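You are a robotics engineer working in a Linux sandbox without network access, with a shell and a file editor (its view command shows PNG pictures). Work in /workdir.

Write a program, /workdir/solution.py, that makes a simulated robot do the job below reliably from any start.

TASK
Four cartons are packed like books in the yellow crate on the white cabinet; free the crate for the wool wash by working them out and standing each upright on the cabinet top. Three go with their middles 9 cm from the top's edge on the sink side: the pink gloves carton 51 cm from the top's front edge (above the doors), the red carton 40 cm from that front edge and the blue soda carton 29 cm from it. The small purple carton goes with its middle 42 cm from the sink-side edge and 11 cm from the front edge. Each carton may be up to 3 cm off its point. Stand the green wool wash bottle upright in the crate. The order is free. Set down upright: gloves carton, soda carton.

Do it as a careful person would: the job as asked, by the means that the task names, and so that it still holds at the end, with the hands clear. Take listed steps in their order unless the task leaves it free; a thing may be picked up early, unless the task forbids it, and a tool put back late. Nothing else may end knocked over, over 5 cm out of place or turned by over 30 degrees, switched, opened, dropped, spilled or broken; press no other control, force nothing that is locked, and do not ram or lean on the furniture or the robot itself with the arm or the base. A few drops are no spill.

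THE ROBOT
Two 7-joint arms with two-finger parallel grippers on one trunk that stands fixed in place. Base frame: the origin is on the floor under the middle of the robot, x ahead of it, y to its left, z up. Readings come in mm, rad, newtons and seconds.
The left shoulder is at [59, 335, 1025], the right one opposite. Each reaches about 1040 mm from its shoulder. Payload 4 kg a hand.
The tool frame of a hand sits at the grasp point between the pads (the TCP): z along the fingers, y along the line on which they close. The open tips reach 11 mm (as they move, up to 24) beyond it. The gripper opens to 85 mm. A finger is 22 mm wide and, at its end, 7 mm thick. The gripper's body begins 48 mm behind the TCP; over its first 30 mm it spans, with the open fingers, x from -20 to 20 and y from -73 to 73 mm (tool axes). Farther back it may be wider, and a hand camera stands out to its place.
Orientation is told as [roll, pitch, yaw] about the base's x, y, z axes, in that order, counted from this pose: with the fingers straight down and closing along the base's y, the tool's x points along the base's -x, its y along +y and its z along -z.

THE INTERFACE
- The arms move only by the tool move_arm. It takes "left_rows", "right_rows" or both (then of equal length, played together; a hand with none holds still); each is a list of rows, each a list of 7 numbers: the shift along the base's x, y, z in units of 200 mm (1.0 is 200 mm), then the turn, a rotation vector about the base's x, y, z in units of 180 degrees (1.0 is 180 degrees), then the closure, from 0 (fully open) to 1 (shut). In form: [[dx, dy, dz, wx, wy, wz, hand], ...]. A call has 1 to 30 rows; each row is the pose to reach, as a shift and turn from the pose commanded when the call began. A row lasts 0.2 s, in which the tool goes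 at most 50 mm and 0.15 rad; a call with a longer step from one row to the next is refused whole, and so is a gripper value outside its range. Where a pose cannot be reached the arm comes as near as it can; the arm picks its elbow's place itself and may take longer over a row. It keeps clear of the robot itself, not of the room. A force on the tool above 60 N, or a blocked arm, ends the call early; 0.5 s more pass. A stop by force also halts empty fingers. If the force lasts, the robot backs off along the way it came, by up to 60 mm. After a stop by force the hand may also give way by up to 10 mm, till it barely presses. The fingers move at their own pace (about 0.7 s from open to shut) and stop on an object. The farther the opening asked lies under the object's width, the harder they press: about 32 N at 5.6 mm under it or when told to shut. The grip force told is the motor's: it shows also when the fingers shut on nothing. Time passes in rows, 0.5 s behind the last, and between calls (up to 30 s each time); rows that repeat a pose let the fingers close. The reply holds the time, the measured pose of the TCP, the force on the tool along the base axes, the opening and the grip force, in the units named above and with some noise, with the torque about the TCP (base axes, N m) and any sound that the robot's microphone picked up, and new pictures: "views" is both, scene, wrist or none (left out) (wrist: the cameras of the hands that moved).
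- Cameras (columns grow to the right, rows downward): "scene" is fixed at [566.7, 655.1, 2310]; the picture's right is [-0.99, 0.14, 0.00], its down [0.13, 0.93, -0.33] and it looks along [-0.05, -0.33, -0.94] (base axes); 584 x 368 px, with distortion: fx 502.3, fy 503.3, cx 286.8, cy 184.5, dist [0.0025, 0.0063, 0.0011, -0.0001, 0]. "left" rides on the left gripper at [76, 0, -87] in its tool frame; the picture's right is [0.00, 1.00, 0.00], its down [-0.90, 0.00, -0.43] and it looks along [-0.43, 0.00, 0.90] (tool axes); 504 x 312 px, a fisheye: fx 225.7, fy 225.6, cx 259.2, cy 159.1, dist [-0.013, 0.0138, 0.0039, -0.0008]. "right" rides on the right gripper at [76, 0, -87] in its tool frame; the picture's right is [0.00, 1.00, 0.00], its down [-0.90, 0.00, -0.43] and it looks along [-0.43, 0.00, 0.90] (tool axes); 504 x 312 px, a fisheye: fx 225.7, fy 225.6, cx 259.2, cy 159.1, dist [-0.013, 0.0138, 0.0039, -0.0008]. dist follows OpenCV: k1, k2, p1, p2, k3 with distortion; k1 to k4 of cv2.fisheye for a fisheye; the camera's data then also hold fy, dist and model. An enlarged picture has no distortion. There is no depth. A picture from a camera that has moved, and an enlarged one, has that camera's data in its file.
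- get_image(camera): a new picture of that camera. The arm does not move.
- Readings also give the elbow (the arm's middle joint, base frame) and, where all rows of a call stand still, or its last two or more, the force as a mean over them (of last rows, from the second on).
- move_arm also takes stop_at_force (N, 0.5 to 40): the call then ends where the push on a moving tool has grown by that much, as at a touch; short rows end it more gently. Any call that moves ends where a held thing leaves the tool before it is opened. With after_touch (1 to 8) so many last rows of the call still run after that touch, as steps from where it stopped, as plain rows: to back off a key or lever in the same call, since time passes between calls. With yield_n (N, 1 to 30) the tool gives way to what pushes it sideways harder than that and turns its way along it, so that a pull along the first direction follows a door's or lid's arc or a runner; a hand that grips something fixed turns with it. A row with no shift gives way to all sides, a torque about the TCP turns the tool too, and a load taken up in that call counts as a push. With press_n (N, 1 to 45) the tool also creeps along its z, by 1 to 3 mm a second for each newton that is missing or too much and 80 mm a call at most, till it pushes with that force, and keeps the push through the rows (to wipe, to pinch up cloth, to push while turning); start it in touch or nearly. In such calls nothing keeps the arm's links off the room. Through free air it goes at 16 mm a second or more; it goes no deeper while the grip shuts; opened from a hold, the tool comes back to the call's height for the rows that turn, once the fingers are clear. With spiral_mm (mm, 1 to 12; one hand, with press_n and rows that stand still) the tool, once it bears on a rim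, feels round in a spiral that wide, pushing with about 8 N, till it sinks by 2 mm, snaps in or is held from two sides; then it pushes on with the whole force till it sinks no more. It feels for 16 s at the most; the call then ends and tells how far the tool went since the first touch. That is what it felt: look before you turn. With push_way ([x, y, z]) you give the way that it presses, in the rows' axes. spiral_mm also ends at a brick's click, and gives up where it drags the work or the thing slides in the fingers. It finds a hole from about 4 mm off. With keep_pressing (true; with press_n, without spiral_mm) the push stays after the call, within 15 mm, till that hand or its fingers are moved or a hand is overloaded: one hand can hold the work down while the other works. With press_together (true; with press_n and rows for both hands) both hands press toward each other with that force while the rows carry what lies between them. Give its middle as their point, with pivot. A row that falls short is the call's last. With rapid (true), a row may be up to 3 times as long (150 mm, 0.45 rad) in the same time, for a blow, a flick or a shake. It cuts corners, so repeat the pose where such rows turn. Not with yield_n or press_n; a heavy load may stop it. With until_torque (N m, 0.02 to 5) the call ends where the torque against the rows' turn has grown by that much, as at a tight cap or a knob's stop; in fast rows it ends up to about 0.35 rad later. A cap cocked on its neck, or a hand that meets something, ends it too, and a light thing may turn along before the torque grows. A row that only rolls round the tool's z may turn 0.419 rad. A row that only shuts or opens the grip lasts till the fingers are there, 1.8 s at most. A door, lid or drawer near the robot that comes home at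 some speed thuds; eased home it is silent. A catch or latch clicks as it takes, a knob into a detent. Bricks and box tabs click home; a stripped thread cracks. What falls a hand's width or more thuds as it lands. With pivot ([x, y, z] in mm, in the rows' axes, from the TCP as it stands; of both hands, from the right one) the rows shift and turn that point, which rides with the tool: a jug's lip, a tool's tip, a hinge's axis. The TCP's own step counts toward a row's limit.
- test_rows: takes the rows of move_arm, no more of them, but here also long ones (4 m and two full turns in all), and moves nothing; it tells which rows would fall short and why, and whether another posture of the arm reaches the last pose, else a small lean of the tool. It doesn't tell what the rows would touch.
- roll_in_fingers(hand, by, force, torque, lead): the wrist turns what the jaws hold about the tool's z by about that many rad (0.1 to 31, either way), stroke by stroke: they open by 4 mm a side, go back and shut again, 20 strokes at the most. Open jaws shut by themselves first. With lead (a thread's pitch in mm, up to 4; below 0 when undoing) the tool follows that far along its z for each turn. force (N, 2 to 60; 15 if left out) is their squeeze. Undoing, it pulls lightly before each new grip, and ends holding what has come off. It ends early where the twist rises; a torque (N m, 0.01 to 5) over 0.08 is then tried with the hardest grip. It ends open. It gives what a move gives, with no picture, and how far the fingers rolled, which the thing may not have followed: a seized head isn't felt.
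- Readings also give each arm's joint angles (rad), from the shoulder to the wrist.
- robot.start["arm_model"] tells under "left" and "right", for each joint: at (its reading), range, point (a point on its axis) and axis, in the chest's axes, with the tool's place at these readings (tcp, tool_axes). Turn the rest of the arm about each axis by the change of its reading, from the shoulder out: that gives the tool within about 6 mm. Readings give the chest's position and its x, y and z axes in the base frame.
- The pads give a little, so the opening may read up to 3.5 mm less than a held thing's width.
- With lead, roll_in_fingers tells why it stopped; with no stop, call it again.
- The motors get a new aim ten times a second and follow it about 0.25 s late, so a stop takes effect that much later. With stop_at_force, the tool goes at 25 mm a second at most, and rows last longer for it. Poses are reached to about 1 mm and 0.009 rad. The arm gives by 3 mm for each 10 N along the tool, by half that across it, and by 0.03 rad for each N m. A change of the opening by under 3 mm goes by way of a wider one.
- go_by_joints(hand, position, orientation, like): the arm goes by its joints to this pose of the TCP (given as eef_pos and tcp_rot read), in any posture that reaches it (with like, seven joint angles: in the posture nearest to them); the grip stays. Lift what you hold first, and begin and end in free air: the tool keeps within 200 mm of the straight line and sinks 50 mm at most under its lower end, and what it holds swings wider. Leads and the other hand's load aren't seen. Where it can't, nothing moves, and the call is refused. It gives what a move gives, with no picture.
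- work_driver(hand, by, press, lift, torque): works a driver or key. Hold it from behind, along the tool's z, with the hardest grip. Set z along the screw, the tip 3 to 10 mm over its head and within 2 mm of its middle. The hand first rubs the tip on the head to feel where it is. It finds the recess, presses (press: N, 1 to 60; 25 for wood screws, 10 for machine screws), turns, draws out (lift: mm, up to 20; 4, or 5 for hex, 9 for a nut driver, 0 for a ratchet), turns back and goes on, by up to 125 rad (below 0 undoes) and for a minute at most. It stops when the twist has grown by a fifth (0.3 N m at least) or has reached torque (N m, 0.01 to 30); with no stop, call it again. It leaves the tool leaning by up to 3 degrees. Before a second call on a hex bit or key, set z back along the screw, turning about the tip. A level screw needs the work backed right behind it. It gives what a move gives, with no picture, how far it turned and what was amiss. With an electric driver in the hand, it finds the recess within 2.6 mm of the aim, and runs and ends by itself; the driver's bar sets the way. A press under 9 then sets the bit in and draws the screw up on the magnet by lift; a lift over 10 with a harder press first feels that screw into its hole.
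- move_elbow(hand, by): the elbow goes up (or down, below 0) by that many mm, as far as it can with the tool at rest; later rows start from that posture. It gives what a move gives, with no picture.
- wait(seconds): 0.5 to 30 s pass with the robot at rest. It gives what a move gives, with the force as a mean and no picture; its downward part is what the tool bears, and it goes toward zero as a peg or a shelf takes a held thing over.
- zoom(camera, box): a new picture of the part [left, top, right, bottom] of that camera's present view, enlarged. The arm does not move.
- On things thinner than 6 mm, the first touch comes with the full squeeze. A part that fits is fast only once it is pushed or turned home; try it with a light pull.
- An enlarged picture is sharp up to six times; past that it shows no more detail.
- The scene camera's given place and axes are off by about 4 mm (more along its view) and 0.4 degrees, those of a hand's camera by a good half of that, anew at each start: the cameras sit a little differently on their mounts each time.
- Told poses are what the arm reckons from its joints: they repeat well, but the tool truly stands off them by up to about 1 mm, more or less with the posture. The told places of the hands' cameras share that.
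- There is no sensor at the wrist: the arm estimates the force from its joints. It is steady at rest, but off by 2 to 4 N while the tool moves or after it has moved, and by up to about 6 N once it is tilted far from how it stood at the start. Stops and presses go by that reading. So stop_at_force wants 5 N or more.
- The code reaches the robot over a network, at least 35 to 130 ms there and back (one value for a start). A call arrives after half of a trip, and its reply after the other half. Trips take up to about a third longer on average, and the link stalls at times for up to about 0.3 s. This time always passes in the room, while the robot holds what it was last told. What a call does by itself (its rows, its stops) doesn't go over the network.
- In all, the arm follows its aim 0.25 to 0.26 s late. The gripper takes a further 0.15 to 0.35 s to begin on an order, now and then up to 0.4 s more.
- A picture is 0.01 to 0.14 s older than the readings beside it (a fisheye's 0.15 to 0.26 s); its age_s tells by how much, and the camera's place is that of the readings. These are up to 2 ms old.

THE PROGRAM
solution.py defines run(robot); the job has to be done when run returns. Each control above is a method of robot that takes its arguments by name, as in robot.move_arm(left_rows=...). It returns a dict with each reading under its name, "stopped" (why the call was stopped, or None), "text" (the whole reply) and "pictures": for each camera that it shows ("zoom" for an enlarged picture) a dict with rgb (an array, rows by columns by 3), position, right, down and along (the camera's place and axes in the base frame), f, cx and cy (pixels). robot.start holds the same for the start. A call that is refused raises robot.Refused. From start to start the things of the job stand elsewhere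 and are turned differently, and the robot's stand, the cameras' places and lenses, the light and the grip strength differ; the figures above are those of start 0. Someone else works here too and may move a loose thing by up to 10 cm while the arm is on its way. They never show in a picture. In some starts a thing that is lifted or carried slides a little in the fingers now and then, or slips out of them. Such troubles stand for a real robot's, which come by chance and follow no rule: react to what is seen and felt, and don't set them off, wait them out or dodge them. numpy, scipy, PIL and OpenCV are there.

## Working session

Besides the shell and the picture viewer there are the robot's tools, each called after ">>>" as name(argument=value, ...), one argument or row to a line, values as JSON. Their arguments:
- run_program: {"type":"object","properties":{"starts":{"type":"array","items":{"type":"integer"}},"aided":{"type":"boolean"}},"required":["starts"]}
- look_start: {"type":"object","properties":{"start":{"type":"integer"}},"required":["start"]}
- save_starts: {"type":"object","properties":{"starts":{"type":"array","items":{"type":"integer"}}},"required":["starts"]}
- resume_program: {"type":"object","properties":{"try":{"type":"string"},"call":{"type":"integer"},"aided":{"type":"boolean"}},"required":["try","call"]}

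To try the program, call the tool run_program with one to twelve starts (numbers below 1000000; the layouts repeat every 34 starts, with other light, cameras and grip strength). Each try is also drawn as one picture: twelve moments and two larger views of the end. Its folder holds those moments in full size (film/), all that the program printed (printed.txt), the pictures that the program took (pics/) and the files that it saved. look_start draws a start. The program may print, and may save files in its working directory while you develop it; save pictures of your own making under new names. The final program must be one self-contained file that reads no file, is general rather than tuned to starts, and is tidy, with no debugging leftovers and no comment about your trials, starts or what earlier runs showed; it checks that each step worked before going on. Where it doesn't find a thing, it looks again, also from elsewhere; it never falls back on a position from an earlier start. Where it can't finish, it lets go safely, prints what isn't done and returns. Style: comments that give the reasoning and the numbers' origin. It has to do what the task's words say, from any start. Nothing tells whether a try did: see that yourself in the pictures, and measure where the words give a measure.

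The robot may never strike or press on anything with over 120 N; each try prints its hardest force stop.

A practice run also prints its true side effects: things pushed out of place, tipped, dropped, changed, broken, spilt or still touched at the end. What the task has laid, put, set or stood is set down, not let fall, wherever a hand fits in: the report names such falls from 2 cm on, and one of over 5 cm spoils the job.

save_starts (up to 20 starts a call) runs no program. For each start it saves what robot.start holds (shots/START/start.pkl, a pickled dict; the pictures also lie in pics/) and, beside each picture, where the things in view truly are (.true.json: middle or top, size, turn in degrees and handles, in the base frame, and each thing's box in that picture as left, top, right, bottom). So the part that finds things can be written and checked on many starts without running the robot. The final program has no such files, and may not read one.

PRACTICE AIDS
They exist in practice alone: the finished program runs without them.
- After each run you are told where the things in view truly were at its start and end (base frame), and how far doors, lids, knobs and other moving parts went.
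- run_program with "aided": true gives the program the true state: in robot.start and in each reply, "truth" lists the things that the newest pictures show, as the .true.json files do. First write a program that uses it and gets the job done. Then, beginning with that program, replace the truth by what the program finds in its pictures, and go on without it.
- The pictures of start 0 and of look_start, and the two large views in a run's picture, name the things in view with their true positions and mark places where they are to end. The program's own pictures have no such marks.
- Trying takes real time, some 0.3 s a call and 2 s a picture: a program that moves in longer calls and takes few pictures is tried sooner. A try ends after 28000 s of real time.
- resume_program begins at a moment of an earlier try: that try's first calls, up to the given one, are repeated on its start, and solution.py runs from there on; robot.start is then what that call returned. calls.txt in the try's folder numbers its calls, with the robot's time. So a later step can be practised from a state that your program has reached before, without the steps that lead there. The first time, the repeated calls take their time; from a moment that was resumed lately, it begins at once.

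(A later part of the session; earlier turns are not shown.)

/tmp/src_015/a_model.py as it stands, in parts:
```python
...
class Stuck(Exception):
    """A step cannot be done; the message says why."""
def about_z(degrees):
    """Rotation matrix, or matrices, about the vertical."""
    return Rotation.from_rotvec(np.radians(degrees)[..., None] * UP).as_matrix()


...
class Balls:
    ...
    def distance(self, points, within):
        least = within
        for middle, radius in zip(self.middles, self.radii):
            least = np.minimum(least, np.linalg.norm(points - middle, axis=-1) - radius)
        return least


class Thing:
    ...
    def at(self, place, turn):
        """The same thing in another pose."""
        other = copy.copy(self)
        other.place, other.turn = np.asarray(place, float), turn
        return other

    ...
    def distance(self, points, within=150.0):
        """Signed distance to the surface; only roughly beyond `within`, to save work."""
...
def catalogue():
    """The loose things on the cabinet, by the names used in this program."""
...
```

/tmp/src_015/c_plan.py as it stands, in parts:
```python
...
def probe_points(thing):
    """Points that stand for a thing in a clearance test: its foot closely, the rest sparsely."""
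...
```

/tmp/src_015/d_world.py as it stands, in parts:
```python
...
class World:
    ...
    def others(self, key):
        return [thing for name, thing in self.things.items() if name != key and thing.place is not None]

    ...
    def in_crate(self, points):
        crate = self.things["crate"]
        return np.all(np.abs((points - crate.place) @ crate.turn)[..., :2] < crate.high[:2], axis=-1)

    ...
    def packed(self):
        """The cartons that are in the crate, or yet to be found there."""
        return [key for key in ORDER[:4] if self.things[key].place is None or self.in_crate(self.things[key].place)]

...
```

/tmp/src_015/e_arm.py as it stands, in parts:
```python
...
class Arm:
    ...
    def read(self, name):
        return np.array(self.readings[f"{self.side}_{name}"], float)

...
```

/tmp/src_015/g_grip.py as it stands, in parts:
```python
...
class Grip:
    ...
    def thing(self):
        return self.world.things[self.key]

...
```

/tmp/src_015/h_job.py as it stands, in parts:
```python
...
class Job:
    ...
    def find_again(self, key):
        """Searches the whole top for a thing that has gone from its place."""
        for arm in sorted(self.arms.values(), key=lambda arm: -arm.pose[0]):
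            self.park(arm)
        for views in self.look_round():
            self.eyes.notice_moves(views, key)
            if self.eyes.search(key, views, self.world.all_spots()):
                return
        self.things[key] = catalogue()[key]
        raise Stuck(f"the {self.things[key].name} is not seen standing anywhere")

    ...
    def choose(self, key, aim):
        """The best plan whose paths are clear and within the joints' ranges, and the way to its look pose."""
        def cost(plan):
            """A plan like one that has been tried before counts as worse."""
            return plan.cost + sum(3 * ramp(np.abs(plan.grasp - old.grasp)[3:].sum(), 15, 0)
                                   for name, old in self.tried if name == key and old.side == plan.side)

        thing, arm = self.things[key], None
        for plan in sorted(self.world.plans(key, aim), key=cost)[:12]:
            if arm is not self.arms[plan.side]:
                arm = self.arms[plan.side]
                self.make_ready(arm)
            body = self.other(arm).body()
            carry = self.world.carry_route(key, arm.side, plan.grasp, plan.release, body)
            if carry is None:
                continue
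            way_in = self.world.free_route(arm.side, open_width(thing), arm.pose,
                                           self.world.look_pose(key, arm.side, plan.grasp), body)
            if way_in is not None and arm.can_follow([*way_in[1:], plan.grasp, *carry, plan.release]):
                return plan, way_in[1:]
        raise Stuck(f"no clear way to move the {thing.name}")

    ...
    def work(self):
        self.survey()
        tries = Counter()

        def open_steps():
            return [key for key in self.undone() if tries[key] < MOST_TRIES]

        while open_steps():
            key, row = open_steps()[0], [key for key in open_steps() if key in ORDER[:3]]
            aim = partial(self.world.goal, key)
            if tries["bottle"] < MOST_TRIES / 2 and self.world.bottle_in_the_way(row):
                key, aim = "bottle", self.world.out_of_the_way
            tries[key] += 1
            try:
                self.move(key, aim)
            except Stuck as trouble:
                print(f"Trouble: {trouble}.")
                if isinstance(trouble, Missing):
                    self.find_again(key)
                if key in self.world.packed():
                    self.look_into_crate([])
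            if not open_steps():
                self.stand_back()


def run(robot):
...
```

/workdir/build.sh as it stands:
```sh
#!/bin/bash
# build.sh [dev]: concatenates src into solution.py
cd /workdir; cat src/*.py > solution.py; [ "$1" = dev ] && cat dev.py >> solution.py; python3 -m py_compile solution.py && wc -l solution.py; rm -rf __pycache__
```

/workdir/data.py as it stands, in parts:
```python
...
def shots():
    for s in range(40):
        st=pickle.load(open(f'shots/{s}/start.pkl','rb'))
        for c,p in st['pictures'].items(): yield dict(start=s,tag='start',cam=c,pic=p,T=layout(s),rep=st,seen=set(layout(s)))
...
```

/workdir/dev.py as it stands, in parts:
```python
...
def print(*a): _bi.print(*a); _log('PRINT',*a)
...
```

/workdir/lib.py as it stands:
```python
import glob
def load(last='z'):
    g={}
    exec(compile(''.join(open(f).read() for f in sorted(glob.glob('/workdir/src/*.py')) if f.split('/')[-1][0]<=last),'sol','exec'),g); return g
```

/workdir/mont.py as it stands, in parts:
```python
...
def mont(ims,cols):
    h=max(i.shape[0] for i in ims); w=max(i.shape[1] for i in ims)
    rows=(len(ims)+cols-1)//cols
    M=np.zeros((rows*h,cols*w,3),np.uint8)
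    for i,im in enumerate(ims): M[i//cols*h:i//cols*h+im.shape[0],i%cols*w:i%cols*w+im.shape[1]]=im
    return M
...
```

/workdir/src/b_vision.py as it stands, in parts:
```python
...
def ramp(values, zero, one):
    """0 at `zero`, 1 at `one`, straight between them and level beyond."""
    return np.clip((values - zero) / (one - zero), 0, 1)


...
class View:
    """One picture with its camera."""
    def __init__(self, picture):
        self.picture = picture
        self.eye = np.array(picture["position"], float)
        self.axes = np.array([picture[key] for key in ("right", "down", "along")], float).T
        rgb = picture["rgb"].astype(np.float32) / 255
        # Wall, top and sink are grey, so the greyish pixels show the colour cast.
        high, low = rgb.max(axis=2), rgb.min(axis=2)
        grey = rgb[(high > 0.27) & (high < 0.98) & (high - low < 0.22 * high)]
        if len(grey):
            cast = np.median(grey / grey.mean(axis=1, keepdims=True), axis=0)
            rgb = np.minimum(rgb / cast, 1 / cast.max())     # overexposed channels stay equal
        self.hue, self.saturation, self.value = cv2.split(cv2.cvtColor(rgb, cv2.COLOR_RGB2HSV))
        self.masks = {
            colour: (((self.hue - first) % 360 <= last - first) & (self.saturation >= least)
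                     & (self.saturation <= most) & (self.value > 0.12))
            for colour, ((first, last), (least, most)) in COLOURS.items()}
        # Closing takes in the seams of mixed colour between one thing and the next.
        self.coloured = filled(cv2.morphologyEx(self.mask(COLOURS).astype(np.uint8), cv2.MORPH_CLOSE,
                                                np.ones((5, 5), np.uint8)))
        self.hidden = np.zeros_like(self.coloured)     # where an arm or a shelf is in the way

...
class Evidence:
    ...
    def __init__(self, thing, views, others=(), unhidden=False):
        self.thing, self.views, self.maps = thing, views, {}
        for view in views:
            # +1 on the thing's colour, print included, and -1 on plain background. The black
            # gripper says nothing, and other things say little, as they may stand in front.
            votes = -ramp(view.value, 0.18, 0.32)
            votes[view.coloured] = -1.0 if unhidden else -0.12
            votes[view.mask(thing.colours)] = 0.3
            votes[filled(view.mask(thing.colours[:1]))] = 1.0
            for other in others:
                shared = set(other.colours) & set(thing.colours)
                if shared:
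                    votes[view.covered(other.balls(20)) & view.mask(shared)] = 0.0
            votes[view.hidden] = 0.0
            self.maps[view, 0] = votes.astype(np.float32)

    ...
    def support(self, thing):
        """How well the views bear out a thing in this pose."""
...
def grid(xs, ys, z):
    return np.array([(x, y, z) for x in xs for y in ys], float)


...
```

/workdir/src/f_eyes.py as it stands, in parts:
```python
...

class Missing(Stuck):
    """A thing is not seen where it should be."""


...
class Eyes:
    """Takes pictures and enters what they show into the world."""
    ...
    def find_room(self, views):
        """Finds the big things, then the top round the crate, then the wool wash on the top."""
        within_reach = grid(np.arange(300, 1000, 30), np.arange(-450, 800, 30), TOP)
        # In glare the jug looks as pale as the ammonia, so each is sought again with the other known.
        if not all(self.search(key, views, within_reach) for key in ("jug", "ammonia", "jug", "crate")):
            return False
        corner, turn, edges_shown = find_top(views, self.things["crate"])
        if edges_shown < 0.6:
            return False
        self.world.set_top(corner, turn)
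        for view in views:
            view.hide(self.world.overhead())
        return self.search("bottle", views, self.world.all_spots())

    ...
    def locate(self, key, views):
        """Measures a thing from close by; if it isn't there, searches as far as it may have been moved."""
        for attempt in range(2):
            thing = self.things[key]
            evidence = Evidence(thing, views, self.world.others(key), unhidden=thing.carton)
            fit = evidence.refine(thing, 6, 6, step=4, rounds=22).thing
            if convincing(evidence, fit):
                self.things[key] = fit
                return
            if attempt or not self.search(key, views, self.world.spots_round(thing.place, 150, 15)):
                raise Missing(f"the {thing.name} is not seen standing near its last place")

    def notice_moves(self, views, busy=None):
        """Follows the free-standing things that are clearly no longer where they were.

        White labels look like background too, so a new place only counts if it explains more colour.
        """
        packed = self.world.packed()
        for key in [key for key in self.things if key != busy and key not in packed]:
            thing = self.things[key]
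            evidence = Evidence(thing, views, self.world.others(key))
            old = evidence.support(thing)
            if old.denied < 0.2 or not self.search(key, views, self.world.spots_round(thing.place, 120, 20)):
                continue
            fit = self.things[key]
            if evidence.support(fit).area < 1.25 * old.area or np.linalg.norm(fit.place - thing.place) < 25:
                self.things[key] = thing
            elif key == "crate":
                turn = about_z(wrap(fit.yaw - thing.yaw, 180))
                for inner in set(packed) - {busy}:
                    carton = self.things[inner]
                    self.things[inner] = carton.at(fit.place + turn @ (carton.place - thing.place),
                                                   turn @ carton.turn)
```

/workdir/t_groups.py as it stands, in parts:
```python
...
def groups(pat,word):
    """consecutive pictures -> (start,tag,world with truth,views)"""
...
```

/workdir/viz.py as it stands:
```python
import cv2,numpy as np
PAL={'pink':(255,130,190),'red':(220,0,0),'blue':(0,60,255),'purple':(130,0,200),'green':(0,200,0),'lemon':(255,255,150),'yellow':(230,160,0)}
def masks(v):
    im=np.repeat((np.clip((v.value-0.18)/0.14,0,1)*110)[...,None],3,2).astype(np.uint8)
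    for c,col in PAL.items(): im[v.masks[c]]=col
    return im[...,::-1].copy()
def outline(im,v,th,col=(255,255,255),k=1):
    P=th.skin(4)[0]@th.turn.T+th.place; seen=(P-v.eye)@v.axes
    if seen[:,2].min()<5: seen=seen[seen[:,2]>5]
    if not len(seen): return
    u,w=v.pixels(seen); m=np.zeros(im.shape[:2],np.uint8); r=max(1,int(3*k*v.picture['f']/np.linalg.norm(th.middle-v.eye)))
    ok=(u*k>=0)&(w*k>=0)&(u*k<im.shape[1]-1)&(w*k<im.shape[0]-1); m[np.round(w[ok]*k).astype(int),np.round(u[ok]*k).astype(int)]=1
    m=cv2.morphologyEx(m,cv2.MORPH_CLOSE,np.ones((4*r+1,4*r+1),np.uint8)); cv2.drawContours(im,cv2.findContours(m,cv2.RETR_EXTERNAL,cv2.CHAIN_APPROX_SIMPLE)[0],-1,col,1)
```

```bash
cd /workdir && python3 - <<'E'
def sub(f,a,b):
    t=open(f).read(); assert t.count(a)==1,(f,a,t.count(a)); open(f,'w').write(t.replace(a,b))
sub('src/f_eyes.py',"""        within_reach = grid(""","""        self.things.update(catalogue())
        within_reach = grid(""")
E
export OMP_NUM_THREADS=1; for g in 1.35 0.6; do (python3 t_survey2.py 0 $g > v/s0.txt &  python3 t_survey2.py 1 $g > v/s1.txt; wait); echo gain $g; cat v/s0.txt v/s1.txt; done
```

```text
gain 1.35
11 True amm 1 jug 3 cra 0 bot 4 top [-4.  6.] 5.2s
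21 True amm 2 jug 1 cra 1 bot 5 top [-2.  1.] 5.3s
7 True amm 0 jug 3 cra 4 bot 0 top [-1.  4.] 5.3s
47 True amm 5 jug 4 cra 2 bot 3 top [-4. -1.] 5.2s
70 False amm none jug 6 cra none bot none top None 1.3s
96 True amm 3 jug 4 cra 4 bot 4 top [-4.  1.] 5.9s
139 True amm 5 jug 6 cra 7 bot 5 top [-1.  4.] 5.4s
142 True amm 3 jug 1 cra 0 bot 5 top [-1.  2.] 5.5s
148 True amm 4 jug 5 cra 5 bot 7 top [-5.  3.] 5.3s
151 True amm 4 jug 7 cra 3 bot 2 top [-2.  4.] 5.4s
155 True amm 3 jug 10 cra 4 bot 2 top [-2.  0.] 5.3s
159 True amm 3 jug 2 cra 4 bot 7 top [1. 3.] 5.0s
10 True amm 2 jug 6 cra 5 bot 1 top [-0.  1.] 5.4s
16 True amm 3 jug 6 cra 1 bot 6 top [1. 3.] 5.2s
32 True amm 4 jug 0 cra 3 bot 8 top [2. 5.] 5.4s
43 True amm 2 jug 5 cra 1 bot 5 top [-1.  2.] 5.3s
63 True amm 6 jug 10 cra 4 bot 5 top [-8.  3.] 5.3s
93 True amm 4 jug 8 cra 4 bot 4 top [-3.  0.] 5.3s
137 True amm 2 jug 5 cra 4 bot 4 top [-4.  3.] 5.4s
140 True amm 3 jug 5 cra 3 bot 7 top [-1.  0.] 5.1s
144 True amm 1 jug 3 cra 3 bot 4 top [1. 5.] 5.4s
150 False amm none jug 7 cra none bot none top None 1.5s
153 True amm 4 jug 4 cra 3 bot 5 top [-4.  3.] 5.2s
158 True amm 0 jug 3 cra 3 bot 3 top [-5.  5.] 4.9s
gain 0.6
11 True amm 1 jug 1 cra 2 bot 0 top [-6.  7.] 5.2s
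21 True amm 3 jug 2 cra 3 bot 3 top [-1.  0.] 4.9s
7 True amm 1 jug 3 cra 6 bot 1 top [-2.  4.] 5.0s
47 True amm 5 jug 2 cra 9 bot 3 top [-5. -1.] 4.9s
70 True amm 5 jug 5 cra 2 bot 2 top [-4.  3.] 5.0s
96 True amm 3 jug 4 cra 3 bot 4 top [-4.  2.] 5.1s
139 True amm 5 jug 5 cra 2 bot 5 top [-2.  5.] 4.9s
142 True amm 2 jug 0 cra 3 bot 5 top [-2.  2.] 4.8s
148 True amm 3 jug 5 cra 5 bot 7 top [-5.  1.] 4.8s
151 True amm 3 jug 6 cra 3 bot 0 top [-3.  4.] 4.9s
155 True amm 3 jug 11 cra 5 bot 2 top [-2.  1.] 5.0s
159 True amm 1 jug 2 cra 4 bot 6 top [1. 3.] 4.6s
10 True amm 3 jug 5 cra 6 bot 1 top [0. 3.] 4.8s
16 True amm 2 jug 7 cra 1 bot 6 top [4. 2.] 4.8s
32 True amm 5 jug 0 cra 4 bot 6 top [1. 5.] 4.9s
43 True amm 1 jug 6 cra 2 bot 5 top [-2.  2.] 5.0s
63 True amm 5 jug 9 cra 3 bot 6 top [-7.  3.] 5.0s
93 True amm 5 jug 8 cra 4 bot 4 top [-3.  1.] 5.0s
137 True amm 1 jug 4 cra 4 bot 4 top [-3.  4.] 5.0s
140 True amm 5 jug 4 cra 4 bot 9 top [-3.  1.] 4.8s
144 True amm 2 jug 3 cra 3 bot 5 top [-1.  5.] 4.9s
150 True amm 6 jug 7 cra 8 bot 1 top [-6.  2.] 4.9s
153 True amm 3 jug 3 cra 1 bot 5 top [-3.  2.] 4.9s
158 True amm 1 jug 3 cra 4 bot 3 top [-5.  6.] 4.6s
```

```bash
cd /workdir && cat > t_bright.py <<'E'
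from t_groups import *
from viz import masks; from mont import mont
out=[];ims=[]
seen=set()
for d in sorted(glob.glob('runs/0*')):
    if not glob.glob(d+'/log.pkl'): continue
    s=int(d.split('start')[1])
    if s in seen: continue
    X=[x for x in run(d) if x['tag']==''][:5]
    if len(X)<5: continue
    seen.add(s)
    for x in X[2:5]:
        g=x['pic']['rgb'].max(axis=2); out.append((np.percentile(g,75),(g>=253).mean(),s,x['cam']))
        if s in(70,150) and x['cam']=='left':
            p=dict(x['pic']); ims.append(p['rgb'][...,::-1]); p['rgb']=np.clip(p['rgb']*1.35,0,255).astype(np.uint8); ims+=[p['rgb'][...,::-1],masks(View(p))]
out.sort(); print(len(out)); print([(int(a),round(b,2),s,c[0]) for a,b,s,c in out[:8]]); print([(int(a),round(b,2),s,c[0]) for a,b,s,c in out[-16:]])
o=[]
for x in shots():
    g=x['pic']['rgb'].max(axis=2); o.append((int(np.percentile(g,75)),round((g>=253).mean(),2),x['start'],x['cam'][0]))
o.sort(); print(o[:8],o[-10:])
cv2.imwrite('v/a.png',mont(ims,3))
E
python3 t_bright.py
```

```text
78
[(129, np.float64(0.0), 158, 'r'), (145, np.float64(0.0), 139, 's'), (147, np.float64(0.0), 59, 'r'), (148, np.float64(0.0), 139, 'r'), (150, np.float64(0.0), 63, 's'), (150, np.float64(0.0), 144, 'r'), (151, np.float64(0.0), 16, 'r'), (151, np.float64(0.0), 21, 'r')]
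[(195, np.float64(0.0), 43, 'l'), (195, np.float64(0.0), 153, 'l'), (195, np.float64(0.0), 148, 'l'), (196, np.float64(0.0), 159, 's'), (199, np.float64(0.0), 70, 'r'), (199, np.float64(0.03), 148, 'r'), (199, np.float64(0.03), 93, 'l'), (200, np.float64(0.0), 96, 'l'), (202, np.float64(0.01), 16, 'l'), (206, np.float64(0.03), 11, 'l'), (207, np.float64(0.03), 7, 's'), (214, np.float64(0.03), 43, 'r'), (216, np.float64(0.04), 150, 'l'), (221, np.float64(0.03), 142, 'l'), (241, np.float64(0.1), 70, 'l'), (248, np.float64(0.17), 159, 'l')]
[(119, np.float64(0.0), 3, 'r'), (124, np.float64(0.0), 38, 'r'), (130, np.float64(0.0), 25, 'r'), (131, np.float64(0.0), 13, 'r'), (133, np.float64(0.0), 8, 'r'), (134, np.float64(0.0), 16, 'r'), (134, np.float64(0.0), 27, 'r'), (141, np.float64(0.0), 15, 'r')] [(210, np.float64(0.01), 4, 'l'), (212, np.float64(0.01), 23, 'l'), (213, np.float64(0.05), 36, 'l'), (214, np.float64(0.01), 32, 'l'), (215, np.float64(0.13), 14, 'r'), (220, np.float64(0.06), 30, 'l'), (221, np.float64(0.06), 39, 's'), (223, np.float64(0.04), 29, 'l'), (228, np.float64(0.14), 14, 'l'), (234, np.float64(0.12), 17, 'l')]
```

View /workdir/v/a.png

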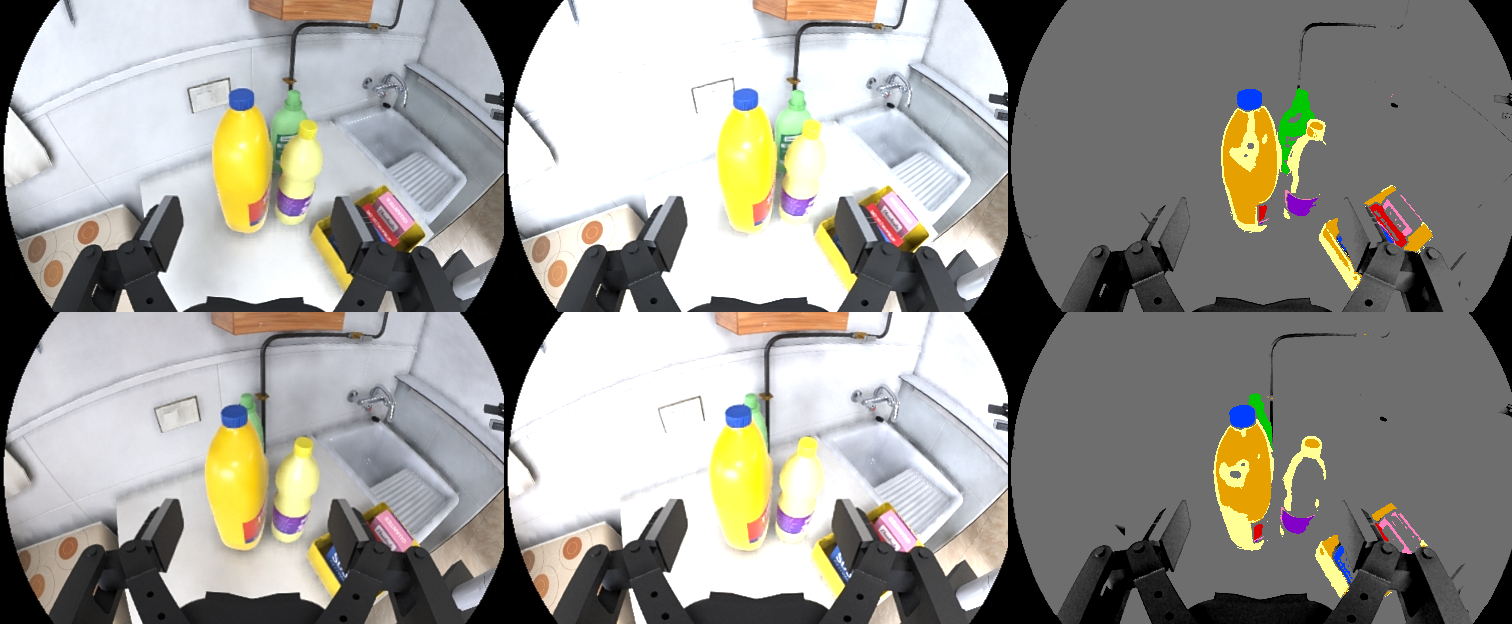

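```bash
cd /workdir && python3 - <<'E'
def sub(f,a,b):
    t=open(f).read(); assert t.count(a)==1,(f,a,t.count(a)); open(f,'w').write(t.replace(a,b))
sub('src/b_vision.py',"""        grey = rgb[(high > 0.27) & (high < 0.98) & (high - low < 0.22 * high)]
""","""        self.glare = high > 0.99
        grey = rgb[(high > 0.27) & ~self.glare & (high - low < 0.22 * high)]
""")
sub('src/b_vision.py',"""            # +1 on the thing's colour, print included, and -1 on plain background. The black
            # gripper says nothing, and other things say little, as they may stand in front.
            votes = -ramp(view.value, 0.18, 0.32)
""","""            # +1 on the thing's colour, print included, and -1 on plain background; half that in glare,
            # which bleaches pale paint too. The black gripper says nothing, and other things say
            # little, as they may stand in front.
            votes = -ramp(view.value, 0.18, 0.32) * np.where(view.glare, 0.5, 1.0)
""")
sub('src/f_eyes.py',"""            old = evidence.support(thing)
""","""            # Which end of a carton is the white one may not have shown yet.
            old = max((evidence.support(thing.at(thing.place, about_z(half) @ thing.turn))
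                       for half in (0.0, 180.0)), key=lambda support: support.area)
""")
E
export OMP_NUM_THREADS=1; for g in 1.35 1; do (python3 t_survey2.py 0 $g > v/s0.txt &  python3 t_survey2.py 1 $g > v/s1.txt; wait); echo gain $g; cat v/s0.txt v/s1.txt | grep -c True; cat v/s0.txt v/s1.txt | grep "False\|!!!\|^70\|^150\|^159"; done
cat > t_notice3.py <<'E'
"""notice_moves as it is on all real groups, belief = truth + noise + random flips; optionally one thing displaced"""
from t_groups import *
part=int(sys.argv[1]); rng=np.random.default_rng(part); n=0; stat=Counter()
for g in groups(sys.argv[2],lambda g:any(x['cam']=='scene' for x in g) and g[0]['tag']):
    n+=1
    if n%2!=part: continue
    W=g['W']; true=dict(W.things); busy=g['tag'].split('/')[0]
    for k,th in true.items():
        W.things[k]=th.at(th.place+[*rng.normal(0,2,2)+[0,2],0],about_z(th.yaw+180*rng.integers(2)+rng.normal(0,12 if k in('bottle','jug') else 1.5)))
    free=[k for k in true if k not in W.packed() and k!=busy and k!='crate' and not W.in_crate(true[k].place)]
    mv=None
    if rng.random()<0.4:
        k=free[rng.integers(len(free))]; d=rng.uniform(45,100); old=W.things[k].at(W.things[k].place+d*about_z(rng.uniform(0,360))[:,0],W.things[k].turn)
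        if min(o.distance(probe_points(old)+[0,0,10]).min() for o in W.others(k))>0 and not W.in_crate(old.place): W.things[k]=old; mv=k
    b=dict(W.things); Eyes(None,g['arms'],W).notice_moves(g['V'],busy); stat['groups']+=1
    for k in b:
        e=np.linalg.norm((W.things[k].place-true[k].place)[:2]); ch=W.things[k] is not b[k]
        if k==mv: stat['found' if e<15 else 'wrong' if ch else 'missed']+=1
        if ch and e>=15: print(g['s'],g['i'],g['tag'],k,'moved' if k==mv else 'STILL','err %d'%e,'(moved: %s)'%mv,flush=True)
print(stat)
E
(python3 t_notice3.py 0 '01[1-5]*' > v/s0.txt &  python3 t_notice3.py 1 '01[1-5]*' > v/s1.txt; wait); cat v/s0.txt v/s1.txt
```

```text
gain 1.35
23
70 True amm 6 jug 6 cra 4 bot 3 top [-5.  3.] 4.0s
159 True amm 1 jug 3 cra 5 bot 8 top [1. 3.] 3.7s
150 False amm none jug 8 cra none bot none top None 1.1s
gain 1
24
70 True amm 4 jug 5 cra 3 bot 2 top [-5.  3.] 4.0s
159 True amm 1 jug 3 cra 5 bot 8 top [1. 3.] 4.5s
150 True amm 5 jug 8 cra 6 bot 1 top [-8.  3.] 4.5s
137 142 bottle purple moved err 55 (moved: purple)
Counter({'groups': 144, 'found': 27, 'missed': 10, 'wrong': 1})
159 90 red/approach pink moved err 21 (moved: pink)
Counter({'groups': 144, 'found': 30, 'missed': 6, 'wrong': 1})
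```

```bash
cd /workdir && python3 - <<'E'
def sub(f,a,b):
    t=open(f).read(); assert t.count(a)==1,(f,a,t.count(a)); open(f,'w').write(t.replace(a,b))
sub('src/f_eyes.py','''class Missing(Stuck):
    """A thing is not seen where it should be."""''','''class Unsure(Stuck):
    """Trouble that may come from a wrong model of the room, and so calls for a new look round."""''')
sub('src/f_eyes.py','raise Missing(','raise Unsure(')
sub('src/h_job.py','isinstance(trouble, Missing)','isinstance(trouble, Unsure)')
sub('src/h_job.py','raise Stuck(f"no clear way to move the {thing.name}")','raise Unsure(f"no clear way to move the {thing.name}")')
sub('src/h_job.py','"""Searches the whole top for a thing that has gone from its place."""','"""Searches the whole top for a thing, and checks the places of the others on the way."""')
E
./build.sh dev; grep -l "slipped out" runs/01*/log.txt | while read f; do echo $f; grep -B3 "STUCK in lift.*slipped\|STUCK in move.*slipped\|STUCK in set_down.*slipped" $f | grep "#" | tail -n 20 | cut -c1-150; done
```

```text
1621 solution.py
runs/012_start70/log.txt
243.1 #152 bottle/let_go r 6 [ 626   -3 1234] 15/61 F [ 0  1 -1] g 72.3 0.0 q [ 1.3  0.2  0.8  1.6  0.3  0.4 -0.6]  
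244.7 #154 bottle/let_go r 5 [ 558  -22 1292] 16/62 F [-3  0  1] g 72.3 0.1 q [ 1.6  0.   0.9  1.6  0.7  0.7 -0.8]  
runs/012_start93/log.txt
207.5 #132 bottle/grasp r 12 [ 760  -30 1118] 24/60 F [-3  3  2] g 78.9 0.0 q [ 0.4  0.5 -0.1  1.5  0.   0.1 -0. ]  
209.3 #133 bottle/grasp r 1 [ 760  -30 1119] 24/60 F [-2  1  2] g 48.8 29.7 q [ 0.4  0.5 -0.   1.5  0.   0.1 -0. ]  
214.1 #135 bottle/lift r 4 [ 760  -30 1148] 24/60 F [-3  3  1] g 39.6 0.0 q [ 0.4  0.5 -0.   1.4  0.   0.2 -0. ]  (right hand): the held thing left th
218.1 #137 bottle/let_go r 6 [ 716  -50 1175] 24/60 F [-4  3  0] g 72.3 0.0 q [ 0.4  0.4 -0.1  1.5  0.   0.2 -0. ]  
219.7 #139 bottle/let_go r 5 [ 653  -77 1236] 24/60 F [-2  2  0] g 72.3 0.0 q [ 0.3  0.2 -0.1  1.6  0.   0.4  0. ]  
runs/012_start96/log.txt
231.2 #141 bottle/let_go r 6 [ 569  -40 1279] 30/61 F [0 2 0] g 71.6 0.1 q [ 0.7  0.   0.2  1.6 -0.1  0.5  0.1]  
232.9 #143 bottle/let_go r 5 [ 510  -77 1339] 30/61 F [-1  2  1] g 71.6 0.1 q [ 0.7 -0.2  0.1  1.6  0.   0.7  0. ]  
runs/015_start142/log.txt
131.5 #82 blue/let_go r 6 [ 451   12 1255] 0/20 F [-3  2  1] g 59.5 0.1 q [ 0.8  0.4 -0.2  0.8  0.4  1.8 -0.8]  
132.7 #84 blue/let_go r 3 [ 438   14 1292] 0/20 F [-4  0  1] g 59.5 0.0 q [ 0.8  0.4 -0.2  0.5  0.4  1.9 -0.8]  
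runs/015_start148/log.txt
 67.0 #34 pink/let_go r 6 [ 763 -148 1158] 13/40 F [0 0 0] g 54.4 0.2 q [ 0.2  0.5 -0.1  1.   0.1  0.9 -0.1]  
 68.7 #36 pink/let_go r 5 [ 714 -159 1239] 13/40 F [ 2 -2  0] g 54.4 0.1 q [ 0.2  0.4 -0.1  0.9  0.1  1.1 -0.1]  
runs/015_start159/log.txt
232.0 #145 bottle/grasp r 12 [ 860  -12 1118] 11/60 F [ 1  0 -2] g 78.0 0.1 q [ 0.4  0.8 -0.   1.   0.6  0.4 -0.7]  
233.4 #146 bottle/grasp r 1 [ 860  -13 1118] 11/60 F [ 1 -1 -2] g 48.8 18.3 q [ 0.4  0.8 -0.   1.   0.6  0.4 -0.7]  
239.3 #147 bottle/lift r 10 [ 828  -26 1159] 11/60 F [ 0  0 -2] g 40.2 0.0 q [ 0.4  0.6 -0.   1.1  0.6  0.5 -0.7] 0 (right hand): the held thing left 
242.4 #149 bottle/let_go r 6 [ 782  -35 1186] 11/60 F [ 2  2 -2] g 72.2 0.0 q [ 0.5  0.5 -0.   1.2  0.6  0.5 -0.7]  
244.4 #151 bottle/let_go r 5 [ 713  -49 1247] 11/60 F [ 1  2 -2] g 72.2 0.0 q [ 0.5  0.3 -0.   1.3  0.6  0.6 -0.7]  
```

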